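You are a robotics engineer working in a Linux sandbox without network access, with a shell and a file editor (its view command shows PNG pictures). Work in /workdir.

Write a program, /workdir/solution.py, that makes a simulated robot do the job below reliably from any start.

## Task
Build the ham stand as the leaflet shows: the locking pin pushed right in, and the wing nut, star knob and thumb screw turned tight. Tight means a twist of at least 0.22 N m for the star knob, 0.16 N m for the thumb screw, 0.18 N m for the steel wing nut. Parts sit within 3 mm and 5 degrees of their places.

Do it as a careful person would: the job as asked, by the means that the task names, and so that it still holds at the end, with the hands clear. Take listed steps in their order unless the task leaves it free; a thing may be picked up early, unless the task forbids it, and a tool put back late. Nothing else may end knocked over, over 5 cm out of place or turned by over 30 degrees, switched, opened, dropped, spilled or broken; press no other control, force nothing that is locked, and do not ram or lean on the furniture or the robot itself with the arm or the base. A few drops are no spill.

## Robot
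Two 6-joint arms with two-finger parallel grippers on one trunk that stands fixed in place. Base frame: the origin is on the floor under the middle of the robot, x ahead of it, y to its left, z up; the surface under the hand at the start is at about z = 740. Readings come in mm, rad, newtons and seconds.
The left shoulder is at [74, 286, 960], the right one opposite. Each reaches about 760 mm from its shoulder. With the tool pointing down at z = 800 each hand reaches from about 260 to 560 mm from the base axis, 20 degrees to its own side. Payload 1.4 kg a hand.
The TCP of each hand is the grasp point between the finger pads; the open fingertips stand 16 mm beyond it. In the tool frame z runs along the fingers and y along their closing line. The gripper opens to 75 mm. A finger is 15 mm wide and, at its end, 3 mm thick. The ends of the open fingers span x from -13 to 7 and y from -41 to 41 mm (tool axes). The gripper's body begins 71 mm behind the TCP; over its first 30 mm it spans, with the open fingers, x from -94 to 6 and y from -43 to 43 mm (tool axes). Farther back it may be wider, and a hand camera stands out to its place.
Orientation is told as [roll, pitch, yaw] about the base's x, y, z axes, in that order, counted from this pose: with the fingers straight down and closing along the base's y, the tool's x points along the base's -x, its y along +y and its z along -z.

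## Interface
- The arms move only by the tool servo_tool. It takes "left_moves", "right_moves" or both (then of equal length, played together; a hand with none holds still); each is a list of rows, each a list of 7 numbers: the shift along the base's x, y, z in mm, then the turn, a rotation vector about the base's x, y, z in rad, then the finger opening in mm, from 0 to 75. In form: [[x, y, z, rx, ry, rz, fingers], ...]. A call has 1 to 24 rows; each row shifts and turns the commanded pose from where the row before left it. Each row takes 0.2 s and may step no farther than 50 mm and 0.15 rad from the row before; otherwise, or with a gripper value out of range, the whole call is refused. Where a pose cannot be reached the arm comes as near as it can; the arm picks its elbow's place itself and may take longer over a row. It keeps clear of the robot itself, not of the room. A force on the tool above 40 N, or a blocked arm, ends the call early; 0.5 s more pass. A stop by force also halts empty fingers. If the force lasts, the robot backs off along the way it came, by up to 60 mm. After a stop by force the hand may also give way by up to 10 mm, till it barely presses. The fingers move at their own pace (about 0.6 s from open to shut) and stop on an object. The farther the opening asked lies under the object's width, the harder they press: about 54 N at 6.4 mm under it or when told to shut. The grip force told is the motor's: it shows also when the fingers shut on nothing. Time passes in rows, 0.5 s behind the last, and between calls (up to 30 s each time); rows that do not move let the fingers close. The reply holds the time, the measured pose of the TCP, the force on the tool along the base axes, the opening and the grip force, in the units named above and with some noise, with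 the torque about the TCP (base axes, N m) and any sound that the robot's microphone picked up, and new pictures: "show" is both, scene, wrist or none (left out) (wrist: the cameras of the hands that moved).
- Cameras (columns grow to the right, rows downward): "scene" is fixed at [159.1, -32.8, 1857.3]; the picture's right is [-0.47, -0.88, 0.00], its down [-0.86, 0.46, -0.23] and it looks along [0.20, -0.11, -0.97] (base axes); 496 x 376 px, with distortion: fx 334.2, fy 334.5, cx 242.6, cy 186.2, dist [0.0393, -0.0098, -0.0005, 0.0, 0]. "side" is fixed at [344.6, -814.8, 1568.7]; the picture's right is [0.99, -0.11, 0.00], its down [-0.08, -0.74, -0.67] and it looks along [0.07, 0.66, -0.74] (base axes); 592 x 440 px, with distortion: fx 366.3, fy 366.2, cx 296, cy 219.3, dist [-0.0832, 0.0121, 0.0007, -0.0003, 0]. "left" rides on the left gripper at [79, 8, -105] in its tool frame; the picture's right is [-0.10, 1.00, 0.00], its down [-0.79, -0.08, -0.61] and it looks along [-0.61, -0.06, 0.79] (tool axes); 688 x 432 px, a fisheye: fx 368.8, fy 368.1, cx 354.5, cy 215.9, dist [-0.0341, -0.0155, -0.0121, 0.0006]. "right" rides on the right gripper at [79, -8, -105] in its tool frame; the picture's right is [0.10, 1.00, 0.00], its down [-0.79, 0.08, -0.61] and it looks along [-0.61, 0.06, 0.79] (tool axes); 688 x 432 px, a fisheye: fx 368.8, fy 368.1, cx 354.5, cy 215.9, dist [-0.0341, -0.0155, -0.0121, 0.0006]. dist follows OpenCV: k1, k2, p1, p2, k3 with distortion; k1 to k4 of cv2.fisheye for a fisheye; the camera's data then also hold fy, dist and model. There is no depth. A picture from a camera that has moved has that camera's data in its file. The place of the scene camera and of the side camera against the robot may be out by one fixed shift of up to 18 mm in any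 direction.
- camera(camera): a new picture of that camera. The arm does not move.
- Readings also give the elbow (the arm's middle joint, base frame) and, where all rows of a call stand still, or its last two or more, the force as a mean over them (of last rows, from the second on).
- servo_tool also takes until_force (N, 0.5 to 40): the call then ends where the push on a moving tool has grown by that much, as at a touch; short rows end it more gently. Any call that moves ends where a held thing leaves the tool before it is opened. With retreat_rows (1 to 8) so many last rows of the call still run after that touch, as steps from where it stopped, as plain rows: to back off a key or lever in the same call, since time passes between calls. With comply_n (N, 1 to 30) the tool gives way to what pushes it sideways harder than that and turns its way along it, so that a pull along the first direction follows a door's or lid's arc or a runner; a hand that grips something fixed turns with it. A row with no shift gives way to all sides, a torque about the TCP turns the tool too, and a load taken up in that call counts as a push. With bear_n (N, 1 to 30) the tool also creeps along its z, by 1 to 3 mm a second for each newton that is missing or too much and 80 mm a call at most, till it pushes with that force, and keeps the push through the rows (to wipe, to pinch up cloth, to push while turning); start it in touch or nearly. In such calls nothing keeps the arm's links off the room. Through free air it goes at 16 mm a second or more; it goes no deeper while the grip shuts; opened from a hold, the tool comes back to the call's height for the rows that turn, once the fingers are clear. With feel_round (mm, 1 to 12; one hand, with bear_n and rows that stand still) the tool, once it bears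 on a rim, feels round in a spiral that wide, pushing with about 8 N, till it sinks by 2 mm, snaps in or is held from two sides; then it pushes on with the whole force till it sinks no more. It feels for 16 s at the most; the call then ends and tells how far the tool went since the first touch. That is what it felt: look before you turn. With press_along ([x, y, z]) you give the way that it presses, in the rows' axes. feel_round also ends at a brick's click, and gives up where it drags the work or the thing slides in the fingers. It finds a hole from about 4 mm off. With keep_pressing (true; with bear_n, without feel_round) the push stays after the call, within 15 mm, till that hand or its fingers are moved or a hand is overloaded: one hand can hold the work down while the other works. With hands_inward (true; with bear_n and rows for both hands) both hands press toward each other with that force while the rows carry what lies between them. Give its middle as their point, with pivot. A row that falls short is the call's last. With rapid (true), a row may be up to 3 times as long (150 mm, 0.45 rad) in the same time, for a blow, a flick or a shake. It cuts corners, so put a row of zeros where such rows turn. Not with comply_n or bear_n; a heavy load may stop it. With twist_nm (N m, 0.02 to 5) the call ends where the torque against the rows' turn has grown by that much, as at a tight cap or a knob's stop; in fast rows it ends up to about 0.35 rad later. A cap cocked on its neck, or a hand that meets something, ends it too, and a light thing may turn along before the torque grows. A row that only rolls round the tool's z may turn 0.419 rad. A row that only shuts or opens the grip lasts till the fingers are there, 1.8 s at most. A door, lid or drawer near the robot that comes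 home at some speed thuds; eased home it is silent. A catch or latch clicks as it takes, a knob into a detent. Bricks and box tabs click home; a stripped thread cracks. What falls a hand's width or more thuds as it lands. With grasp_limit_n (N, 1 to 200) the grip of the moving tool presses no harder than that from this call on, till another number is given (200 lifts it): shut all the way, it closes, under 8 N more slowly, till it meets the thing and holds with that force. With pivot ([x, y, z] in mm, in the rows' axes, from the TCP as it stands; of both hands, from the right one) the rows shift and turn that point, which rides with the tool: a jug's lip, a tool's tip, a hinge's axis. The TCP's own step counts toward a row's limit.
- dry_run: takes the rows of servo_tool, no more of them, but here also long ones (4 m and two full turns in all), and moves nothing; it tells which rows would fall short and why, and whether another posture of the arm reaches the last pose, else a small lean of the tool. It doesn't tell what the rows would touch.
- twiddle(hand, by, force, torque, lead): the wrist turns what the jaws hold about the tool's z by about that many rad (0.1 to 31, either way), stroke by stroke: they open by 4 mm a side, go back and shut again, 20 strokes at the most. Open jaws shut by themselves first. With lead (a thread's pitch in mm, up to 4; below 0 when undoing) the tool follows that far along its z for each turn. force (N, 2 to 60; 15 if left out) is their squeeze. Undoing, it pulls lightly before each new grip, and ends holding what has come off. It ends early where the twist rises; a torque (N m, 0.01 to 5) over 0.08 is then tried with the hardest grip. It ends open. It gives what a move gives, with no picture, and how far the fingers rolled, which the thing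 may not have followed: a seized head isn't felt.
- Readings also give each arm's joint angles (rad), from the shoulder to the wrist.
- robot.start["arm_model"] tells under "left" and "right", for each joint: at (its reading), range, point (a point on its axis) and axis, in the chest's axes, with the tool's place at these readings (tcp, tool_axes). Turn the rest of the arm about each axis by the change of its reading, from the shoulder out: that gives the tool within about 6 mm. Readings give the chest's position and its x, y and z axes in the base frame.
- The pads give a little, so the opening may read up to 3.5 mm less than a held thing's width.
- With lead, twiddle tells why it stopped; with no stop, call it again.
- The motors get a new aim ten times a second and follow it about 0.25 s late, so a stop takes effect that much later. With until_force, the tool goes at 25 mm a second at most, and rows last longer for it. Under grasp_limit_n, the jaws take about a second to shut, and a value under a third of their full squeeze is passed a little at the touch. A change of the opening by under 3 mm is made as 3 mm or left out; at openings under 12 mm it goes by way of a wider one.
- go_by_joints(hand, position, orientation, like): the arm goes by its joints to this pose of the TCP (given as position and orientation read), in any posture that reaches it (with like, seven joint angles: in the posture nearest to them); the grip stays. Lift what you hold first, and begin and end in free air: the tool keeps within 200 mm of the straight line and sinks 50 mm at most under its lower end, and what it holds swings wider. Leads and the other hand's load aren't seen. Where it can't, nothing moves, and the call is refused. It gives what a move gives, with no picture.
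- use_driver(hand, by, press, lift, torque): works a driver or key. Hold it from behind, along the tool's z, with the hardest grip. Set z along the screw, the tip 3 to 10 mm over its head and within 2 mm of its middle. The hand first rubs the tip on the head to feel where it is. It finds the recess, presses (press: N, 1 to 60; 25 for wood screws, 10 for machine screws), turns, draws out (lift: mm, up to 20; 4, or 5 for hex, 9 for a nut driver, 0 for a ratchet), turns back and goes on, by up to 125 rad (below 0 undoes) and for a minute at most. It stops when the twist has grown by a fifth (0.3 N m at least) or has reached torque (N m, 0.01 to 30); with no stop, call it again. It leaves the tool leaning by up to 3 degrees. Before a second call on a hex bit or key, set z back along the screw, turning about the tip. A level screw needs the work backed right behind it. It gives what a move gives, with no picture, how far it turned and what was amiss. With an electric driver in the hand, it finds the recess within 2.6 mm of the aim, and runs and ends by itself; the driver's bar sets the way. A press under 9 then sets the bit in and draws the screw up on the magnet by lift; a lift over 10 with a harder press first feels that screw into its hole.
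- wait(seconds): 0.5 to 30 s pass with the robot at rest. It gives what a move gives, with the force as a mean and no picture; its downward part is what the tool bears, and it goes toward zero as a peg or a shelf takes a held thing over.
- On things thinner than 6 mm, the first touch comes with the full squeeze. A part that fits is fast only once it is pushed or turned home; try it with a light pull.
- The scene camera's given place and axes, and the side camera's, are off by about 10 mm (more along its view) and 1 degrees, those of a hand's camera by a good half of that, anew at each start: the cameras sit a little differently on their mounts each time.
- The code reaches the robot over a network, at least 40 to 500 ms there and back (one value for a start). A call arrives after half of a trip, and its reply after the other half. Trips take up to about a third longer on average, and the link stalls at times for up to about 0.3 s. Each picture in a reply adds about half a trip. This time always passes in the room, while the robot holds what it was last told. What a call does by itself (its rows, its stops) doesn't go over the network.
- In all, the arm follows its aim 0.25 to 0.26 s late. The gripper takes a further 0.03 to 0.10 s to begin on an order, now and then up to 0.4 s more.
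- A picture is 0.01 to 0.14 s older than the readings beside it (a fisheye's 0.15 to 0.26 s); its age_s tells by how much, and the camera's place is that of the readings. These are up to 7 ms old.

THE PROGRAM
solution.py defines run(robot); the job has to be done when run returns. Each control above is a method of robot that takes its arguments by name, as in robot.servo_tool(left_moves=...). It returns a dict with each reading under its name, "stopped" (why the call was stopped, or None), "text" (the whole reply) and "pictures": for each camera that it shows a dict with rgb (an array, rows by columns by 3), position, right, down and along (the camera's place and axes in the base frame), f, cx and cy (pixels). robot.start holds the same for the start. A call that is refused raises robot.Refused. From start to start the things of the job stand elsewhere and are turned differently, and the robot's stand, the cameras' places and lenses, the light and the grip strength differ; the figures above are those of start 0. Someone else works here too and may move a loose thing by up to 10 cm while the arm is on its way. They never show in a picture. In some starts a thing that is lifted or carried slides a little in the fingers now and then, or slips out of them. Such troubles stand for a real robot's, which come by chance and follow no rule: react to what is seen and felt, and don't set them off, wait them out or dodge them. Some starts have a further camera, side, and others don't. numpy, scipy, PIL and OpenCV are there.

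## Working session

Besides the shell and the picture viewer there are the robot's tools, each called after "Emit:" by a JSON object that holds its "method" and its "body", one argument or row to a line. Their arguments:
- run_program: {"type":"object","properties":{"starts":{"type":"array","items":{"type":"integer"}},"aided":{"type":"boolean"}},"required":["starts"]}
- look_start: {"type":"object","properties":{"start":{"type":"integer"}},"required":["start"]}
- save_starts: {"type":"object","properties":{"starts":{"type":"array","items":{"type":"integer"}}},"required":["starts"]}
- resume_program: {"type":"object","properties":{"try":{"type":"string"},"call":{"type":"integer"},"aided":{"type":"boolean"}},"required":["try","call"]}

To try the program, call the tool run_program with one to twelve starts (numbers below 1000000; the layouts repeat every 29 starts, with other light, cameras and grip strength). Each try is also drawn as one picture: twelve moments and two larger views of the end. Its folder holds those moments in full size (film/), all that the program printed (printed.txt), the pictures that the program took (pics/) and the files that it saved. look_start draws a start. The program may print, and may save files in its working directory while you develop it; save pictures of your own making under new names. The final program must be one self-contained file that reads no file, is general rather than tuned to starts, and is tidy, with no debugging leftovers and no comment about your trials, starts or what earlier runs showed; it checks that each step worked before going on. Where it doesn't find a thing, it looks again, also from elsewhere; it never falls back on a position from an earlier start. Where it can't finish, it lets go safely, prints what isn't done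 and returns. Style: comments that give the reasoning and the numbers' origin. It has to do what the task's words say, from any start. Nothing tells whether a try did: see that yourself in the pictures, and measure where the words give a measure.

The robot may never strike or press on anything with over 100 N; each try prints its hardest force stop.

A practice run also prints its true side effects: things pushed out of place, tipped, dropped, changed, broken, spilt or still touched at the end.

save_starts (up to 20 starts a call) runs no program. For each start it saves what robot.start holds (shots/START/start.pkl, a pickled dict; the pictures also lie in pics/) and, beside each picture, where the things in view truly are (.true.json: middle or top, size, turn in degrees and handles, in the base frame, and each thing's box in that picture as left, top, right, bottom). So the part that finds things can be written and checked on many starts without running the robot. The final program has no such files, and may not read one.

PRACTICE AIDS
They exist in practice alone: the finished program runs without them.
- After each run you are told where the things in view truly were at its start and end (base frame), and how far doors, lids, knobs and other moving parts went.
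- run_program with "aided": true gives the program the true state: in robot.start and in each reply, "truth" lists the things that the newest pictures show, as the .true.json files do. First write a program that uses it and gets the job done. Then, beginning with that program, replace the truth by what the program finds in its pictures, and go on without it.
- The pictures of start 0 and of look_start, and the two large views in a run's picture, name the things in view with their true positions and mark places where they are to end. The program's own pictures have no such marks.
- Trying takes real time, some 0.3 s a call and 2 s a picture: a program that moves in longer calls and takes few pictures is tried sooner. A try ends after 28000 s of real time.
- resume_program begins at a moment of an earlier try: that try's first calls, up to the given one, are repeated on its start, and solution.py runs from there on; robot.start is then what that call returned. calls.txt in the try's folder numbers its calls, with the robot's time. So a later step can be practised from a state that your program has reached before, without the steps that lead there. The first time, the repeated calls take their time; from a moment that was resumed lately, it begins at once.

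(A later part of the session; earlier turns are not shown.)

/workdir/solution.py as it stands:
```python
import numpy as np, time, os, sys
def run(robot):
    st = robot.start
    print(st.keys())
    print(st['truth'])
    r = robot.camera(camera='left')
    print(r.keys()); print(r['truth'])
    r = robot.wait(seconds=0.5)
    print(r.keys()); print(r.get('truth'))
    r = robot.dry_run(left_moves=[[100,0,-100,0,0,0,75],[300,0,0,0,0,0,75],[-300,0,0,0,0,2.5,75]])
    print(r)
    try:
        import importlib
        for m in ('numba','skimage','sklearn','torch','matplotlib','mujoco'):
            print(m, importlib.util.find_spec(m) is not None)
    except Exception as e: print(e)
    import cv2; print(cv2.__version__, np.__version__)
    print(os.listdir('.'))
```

```bash
cd /workdir; cat > dev/base0.py <<'EOF'
import numpy as np, time, os, sys, pickle
from scipy.spatial.transform import Rotation as Rot
np.set_printoptions(precision=3,suppress=True,linewidth=200)
R0 = np.diag([-1., 1., -1.])
def ori2R(o): return Rot.from_euler('xyz', o).as_matrix() @ R0
def rv(w): return Rot.from_rotvec(w).as_matrix()
def logR(R): return Rot.from_matrix(R).as_rotvec()
def TT(R,p):
    T=np.eye(4);T[:3,:3]=R;T[:3,3]=p;return T
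def inv(T): return TT(T[:3,:3].T,-T[:3,:3].T@T[:3,3])
LIM=np.array([[-2.58309, 3.01942], [-1.53589, 2.05949], [0.03491, 3.05433], [-1.53589, 1.53589], [0.03491, 3.10669], [-2.05949, 2.05949]])
Q0=np.array([0,0,np.pi/2,np.pi/2,np.pi/2,0])
def chain(h,q):
    s=1 if h=='left' else -1
    P=np.array([[60,300*s,919.1],[80,300*s,960],[80,300*s,1224],[325,300*s,1284],[364.5,300*s,1210],[325,300*s,1174.7]],float)
    A=np.array([[0,0,-s],[0,1,0],[0,1,0],[0,1,0],[s,0,0],[0,0,s]],float)
    T=np.eye(4);Ps=[];As=[]
    for j in range(6):
        Ps.append(T[:3,:3]@P[j]+T[:3,3]);As.append(T[:3,:3]@A[j])
        R=rv(A[j]*(q[j]-Q0[j]));T=T@TT(R,P[j]-R@P[j])
    return T@TT(R0,[281,300*s,1043.7]),np.array(Ps),np.array(As)
def fk(h,q): return chain(h,q)[0]
def jac(h,q):
    T,P,A=chain(h,q)
    return np.vstack([np.cross(A,T[:3,3]-P).T,A.T])
def ik(h,T,q):
    q=np.array(q,float)
    for i in range(50):
        F=fk(h,q);e=np.r_[T[:3,3]-F[:3,3],logR(T[:3,:3]@F[:3,:3].T)]
        if np.abs(e[:3]).max()<1e-3 and np.abs(e[3:]).max()<1e-5:break
        d=np.linalg.solve(jac(h,q),e);q+=d*min(1,0.3/np.abs(d).max())
    return q
def qof(r,h): return np.array(r[h+'_joint angles'])[[0,1,3,4,5,6]]
def Tof(r,h): return TT(ori2R(r[h+'_orientation']),r[h+'_position'])
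class Dev:
    def __init__(s,robot):
        s.robot=robot;s.r=robot.start;s.cmd={h:Tof(s.r,h) for h in ('left','right')};s.op={h:75 for h in s.cmd};s.log=[]
    def go(s,h,T,op=None,n=None,still=0,**kw):
        if op is not None: s.op[h]=op
        C=s.cmd[h];d=T[:3,3]-C[:3,3];w=logR(T[:3,:3]@C[:3,:3].T)
        n=n or int(max(1,np.ceil(np.linalg.norm(d)/40),np.ceil(np.linalg.norm(w)/0.14)))
        rows=[list(d/n)+list(w/n)+[s.op[h]]]*n+[[0]*6+[s.op[h]]]*still
        for i in range(0,len(rows),24):
            s.r=s.robot.servo_tool(**{h+'_moves':rows[i:i+24]},**kw)
        s.cmd[h]=T.copy()
        if s.r['stopped'] : print('STOP',s.r['stopped'])
        s.log.append(('go',h,T.copy(),{k:v for k,v in s.r.items() if k!='pictures'}))
        return s.r
    def pic(s,h,tag=''):
        r=s.robot.camera(camera=h);s.log.append(('pic',h,tag,r['pictures'][h],{k:v for k,v in s.r.items() if k!='pictures'}));return r['pictures'][h]
    def save(s): pickle.dump(s.log,open('log.pkl','wb'))
EOF
cat dev/base0.py > solution.py; cat >> solution.py <<'EOF'
def run(robot):
    D=Dev(robot);t0=time.time()
    D.go('left',TT(R0,[300,350,1000]))
    h='right'
    D.go(h,TT(R0,[400,-250,920]))
    q0=ik(h,D.cmd[h],qof(D.r,h))
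    print('fkcheck',fk(h,qof(D.r,h))[:3,3],D.r[h+'_position'])
    for j in range(6):
        st=[0.004,0.004,0.004,0.015,0.015,0.015][j]
        out=[]
        for k in list(range(1,9))+list(range(7,-9,-1))+list(range(-7,1)):
            q=q0.copy();q[j]+=k*st
            r=D.go(h,fk(h,q))
            out.append((k*st,qof(r,h)[j]-q0[j]))
        print(j,'cmd ',(np.array(out)[:,0]*1000).round().astype(int))
        print(j,'meas',(np.array(out)[:,1]*1000).round().astype(int))
        print(qof(r,h)-q0, time.time()-t0)
    D.save()
EOF
```

```text
(no output)
```

Emit:
{"method": "run_program", "body": {
  "starts": [0]
}}

```text
start 0: the program ran to its end; ended at 151 s after 194 calls; force stops 0; side effects: none; picture: runs/006_start0/film.png
truly, at the start (base frame, mm): stand board middle [494.0, -150.0, 772.0], turned -87.0 degrees; spiked rest middle [343.0, 300.0, 765.0], turned 115.0 degrees; upright middle [658.0, 245.0, 832.0], turned 55.0 degrees; locking pin middle [327.0, -160.0, 751.0], turned 20.0 degrees; wooden arm middle [400.0, -533.0, 750.0], turned 31.0 degrees; hoof ring middle [535.0, 210.0, 818.0], turned -90.0 degrees; steel wing nut middle [277.0, 39.0, 747.0], turned -40.0 degrees; star knob middle [300.0, -295.0, 751.0], turned -97.0 degrees; thumb screw middle [579.0, 156.0, 779.0], turned 29.0 degrees; pine holder middle [535.0, 215.0, 762.0], turned -90.0 degrees
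truly, at the end (base frame, mm): stand board middle [494.0, -150.0, 772.0], turned -87.0 degrees; spiked rest middle [343.0, 300.0, 765.0], turned 115.0 degrees; upright middle [658.0, 245.0, 832.0], turned 55.0 degrees; locking pin middle [327.0, -160.0, 751.0], turned 20.0 degrees; wooden arm middle [400.0, -533.0, 750.0], turned 31.0 degrees; hoof ring middle [535.0, 210.0, 818.0], turned -90.0 degrees; steel wing nut middle [277.0, 39.0, 747.0], turned -40.0 degrees; star knob middle [300.0, -295.0, 751.0], turned -97.0 degrees; thumb screw middle [579.0, 156.0, 779.0], turned 29.0 degrees; pine holder middle [535.0, 215.0, 762.0], turned -90.0 degrees; leaflet middle [775.0, -130.0, 873.0], turned -76.0 degrees
fkcheck [ 388.781 -247.143  921.119] [388.6, -246.7, 921.2]
0 cmd  [  4   8  12  16  20  24  28  32  28  24  20  16  12   8   4   0  -4  -8 -12 -16 -20 -24 -28 -32 -28 -24 -20 -16 -12  -8  -4   0]
0 meas [  7  11  12  12  14  19  21  26  26  25  23  21  19  19  14  11   5   2  -2  -7  -9 -16 -17 -26 -26 -24 -23 -21 -21 -14  -9  -7]
[-0.007 -0.012  0.01   0.003 -0.004  0.007] 9.852138996124268
1 cmd  [  4   8  12  16  20  24  28  32  28  24  20  16  12   8   4   0  -4  -8 -12 -16 -20 -24 -28 -32 -28 -24 -20 -16 -12  -8  -4   0]
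1 meas [-12 -12  -6  -6   1   6   7  11  11  11  11  11  11  11   9   9   9   9   9   7   6   2  -3  -8  -8  -8  -8  -8  -8  -8  -8  -8]
[-0.002 -0.008  0.006  0.002 -0.004  0.007] 18.002628326416016
2 cmd  [  4   8  12  16  20  24  28  32  28  24  20  16  12   8   4   0  -4  -8 -12 -16 -20 -24 -28 -32 -28 -24 -20 -16 -12  -8  -4   0]
2 meas [  6   6   6   6   6  13  13  22  22  22  22  22  22  20  20  20  17  10   8   4  -1  -4  -9 -11 -11 -11 -11 -11 -11 -11 -11 -11]
[-0.002 -0.006 -0.011  0.002 -0.004  0.005] 26.35654067993164
3 cmd  [  15   30   45   60   75   90  105  120  105   90   75   60   45   30   15    0  -15  -30  -45  -60  -75  -90 -105 -120 -105  -90  -75  -60  -45  -30  -15    0]
3 meas [   3   16   29   45   54   71   89  103  105   99   91   75   57   49   29   14   -4   -7  -28  -44  -54  -72  -89 -101 -103 -103  -86  -80  -63  -47  -30  -12]
[-0.    -0.005 -0.004 -0.012 -0.004  0.005] 34.85345101356506
4 cmd  [  15   30   45   60   75   90  105  120  105   90   75   60   45   30   15    0  -15  -30  -45  -60  -75  -90 -105 -120 -105  -90  -75  -60  -45  -30  -15    0]
4 meas [   3   16   29   45   59   77   89  108  110  103   87   73   59   47   28   16    0  -14  -32  -44  -60  -74  -91 -101 -103 -100  -86  -72  -56  -42  -28  -14]
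[-0.    -0.003 -0.002 -0.005 -0.014  0.005] 43.222134828567505
5 cmd  [  15   30   45   60   75   90  105  120  105   90   75   60   45   30   15    0  -15  -30  -45  -60  -75  -90 -105 -120 -105  -90  -75  -60  -45  -30  -15    0]
5 meas [   7   18   35   47   63   79   93  110  114  110   93   79   63   49   33   18    2  -14  -30  -43  -57  -73  -87 -103 -105 -101  -87  -71  -59  -42  -26  -10]
[ 0.002 -0.003 -0.001 -0.002 -0.005 -0.01 ] 51.48423910140991
```

```bash
cd /workdir; cat >> dev/base0.py <<'EOF'
def tool(yaw,pitch=0,roll=0):
    """pitch>0: fingers lean forward"""
    return rv([0,0,np.radians(yaw)])@rv([0,-np.radians(pitch),0])@rv([np.radians(roll),0,0])@R0
def okq(q,m=0.02): return np.all(q>LIM[:,0]+m) and np.all(q<LIM[:,1]-m)
QN=np.array([0,0.4,1.5,1.1,1.57,0])
def reach(h,T):
    try:q=ik(h,T,QN)
    except Exception: return False
    return okq(q) and np.linalg.norm(fk(h,q)[:3,3]-T[:3,3])<0.1
def truth(r): return {t['name'].split()[-1]:t for t in r['truth']}
EOF
cat dev/base0.py > solution.py; cat >> solution.py <<'EOF'
def run(robot):
    D=Dev(robot);tr=truth(robot.start)
    def view(h,tag,c,yaw,pitch,back,high=950,roll=0):
        R=tool(yaw,pitch,roll);ax=R@np.array([-0.61,0,0.79])
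        T=TT(R,np.array(c)-ax*back-R[:,0]*-5)
        if not reach(h,T): print('no',tag,yaw,pitch);return
        U=D.cmd[h].copy();U[2,3]=max(U[2,3],high);D.go(h,U)
        U=T.copy();U[2,3]=max(U[2,3],high);D.go(h,U)
        D.go(h,T,still=2);D.pic(h,tag)
    D.go('left',TT(R0,[250,420,1000]))
    b=np.array(tr['board']['centre']);y=np.radians(tr['board']['yaw']);ex=np.array([np.cos(y),np.sin(y),0])
    for yaw,p in((0,0),(60,0),(-60,0),(0,30),(70,25)):
        view('right','socket',b+ex*150+[0,0,30],yaw,p,45,high=880)
    for yaw,p in((0,0),(60,0),(0,30),(90,-10)):
        view('right','studs',b-ex*120+[0,0,0],yaw,p,45,high=880)
    for n in('nut','pin','knob','arm'):
        for yaw,p in((0,0),(70,0),(-70,0),(0,30),(-60,30) if n=='arm' else (60,30)):
            view('right',n,tr[n]['centre'],yaw,p,45 if p==0 else 60,high=850)
    D.go('right',TT(R0,[300,-350,950]))
    for n in('rest',):
        for yaw,p in((0,0),(70,0),(-70,0),(-100,-20),(60,30),(-60,30),(0,-25)):
            view('left',n,tr[n]['centre'],yaw,p,75,high=900)
    for n,c,bk in(('ring',[535,210,830],85),('screw',[579,156,800],50),('upright',[658,245,900],70),('upright',[658,245,830],150)):
        for yaw,p in((0,0),(50,10),(-50,10),(0,35),(-30,35)):
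            if n=='upright' and bk>100 and p<30: continue
            view('left',n,c,yaw,p,bk,high=960)
    D.save()
EOF
```

```text
(no output)
```

Emit:
{"method": "run_program", "body": {
  "starts": [0],
  "aided": true
}}

```text
start 0: the program ran to its end; ended at 228 s after 182 calls; force stops 1, the hardest at 40 N; side effects: jamonero holder tipped; picture: runs/007_start0/film.png
truly, at the start (base frame, mm): stand board middle [494.0, -150.0, 772.0], turned -87.0 degrees; spiked rest middle [343.0, 300.0, 765.0], turned 115.0 degrees; upright middle [658.0, 245.0, 832.0], turned 55.0 degrees; locking pin middle [327.0, -160.0, 751.0], turned 20.0 degrees; wooden arm middle [400.0, -533.0, 750.0], turned 31.0 degrees; hoof ring middle [535.0, 210.0, 818.0], turned -90.0 degrees; steel wing nut middle [277.0, 39.0, 747.0], turned -40.0 degrees; star knob middle [300.0, -295.0, 751.0], turned -97.0 degrees; thumb screw middle [579.0, 156.0, 779.0], turned 29.0 degrees; pine holder middle [535.0, 215.0, 762.0], turned -90.0 degrees
truly, at the end (base frame, mm): stand board middle [494.0, -150.0, 772.0], turned -87.0 degrees; spiked rest middle [343.0, 300.0, 765.0], turned 115.0 degrees; upright middle [658.0, 245.0, 832.0], turned 55.0 degrees; locking pin middle [327.0, -160.0, 751.0], turned 20.0 degrees; wooden arm middle [400.0, -533.0, 750.0], turned 31.0 degrees; hoof ring middle [538.0, 222.0, 776.0], turned -109.0 degrees; steel wing nut middle [277.0, 39.0, 747.0], turned -40.0 degrees; star knob middle [300.0, -295.0, 751.0], turned -97.0 degrees; thumb screw middle [610.0, 127.0, 748.0], turned 59.0 degrees; pine holder middle [483.0, 247.0, 780.0], turned -108.0 degrees
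STOP stopped in row 5 (right hand): the force on the tool passed its limit at 40 N (the readings are from after the stop); the commanded pose is now the measured one
no studs 90 -10
no nut -70 0
no knob 0 30
no screw 0 0
no screw 50 10
STOP stopped in row 6 (left hand): the arm was blocked (hand on something outside); the commanded pose is now the measured one
no upright 0 0
no upright 50 10
no upright -50 10
```

```bash
cd /workdir; cat > dev/sheet.py <<'EOF'
import pickle,sys,numpy as np,cv2
def sheet(ims,cols,out='/workdir/v/a.png'):
    H=max(i.shape[0] for i in ims);W=max(i.shape[1] for i in ims);rows=(len(ims)+cols-1)//cols
    o=np.zeros((H*rows,W*cols,3),np.uint8)
    for i,m in enumerate(ims): o[i//cols*H:i//cols*H+m.shape[0],i%cols*W:i%cols*W+m.shape[1]]=m
    cv2.imwrite(out,o[:,:,::-1])
if __name__=='__main__':
    L=pickle.load(open(sys.argv[1]+'/log.pkl','rb'));P=[l for l in L if l[0]=='pic']
    tags=sys.argv[2].split(',');x0,y0,x1,y1,z,cols=[float(a) for a in sys.argv[3:9]]
    ims=[]
    for i,l in enumerate(P):
        if l[2] in tags:
            m=l[3]['rgb'][int(y0):int(y1),int(x0):int(x1)][::-1,::-1]
            m=cv2.resize(np.ascontiguousarray(m),None,fx=z,fy=z,interpolation=cv2.INTER_CUBIC)
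            m=(255*(m/255.)**0.75).astype(np.uint8)
            cv2.putText(m,f'{i} {l[2]}',(3,14),0,0.5,(255,255,0));ims.append(m)
    sheet(ims,int(cols))
EOF
python3 dev/sheet.py runs/007_start0 socket,studs 170 60 540 380 1.3 4
```

```text
(no output)
```

View /workdir/v/a.png

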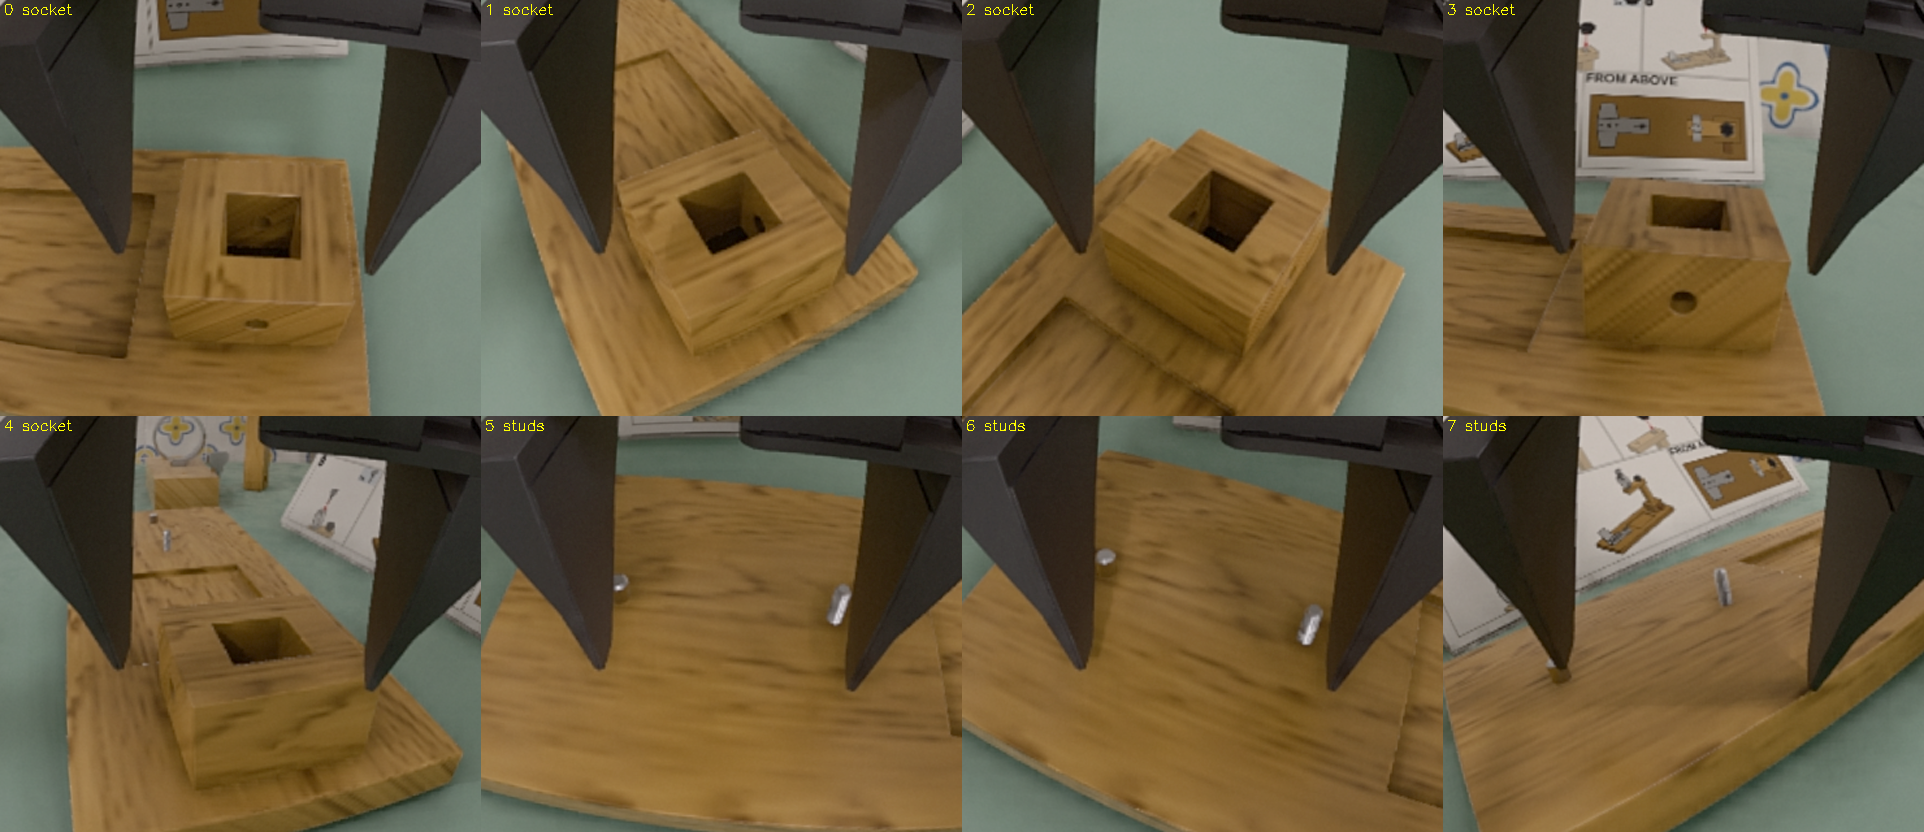

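```bash
cd /workdir; python3 dev/sheet.py runs/007_start0 nut,pin,knob,arm 190 0 520 330 1.0 6; cp v/a.png v/b.png;  python3 dev/sheet.py runs/007_start0 rest,ring,screw,upright 150 20 560 380 1.0 5
```

```text
(no output)
```

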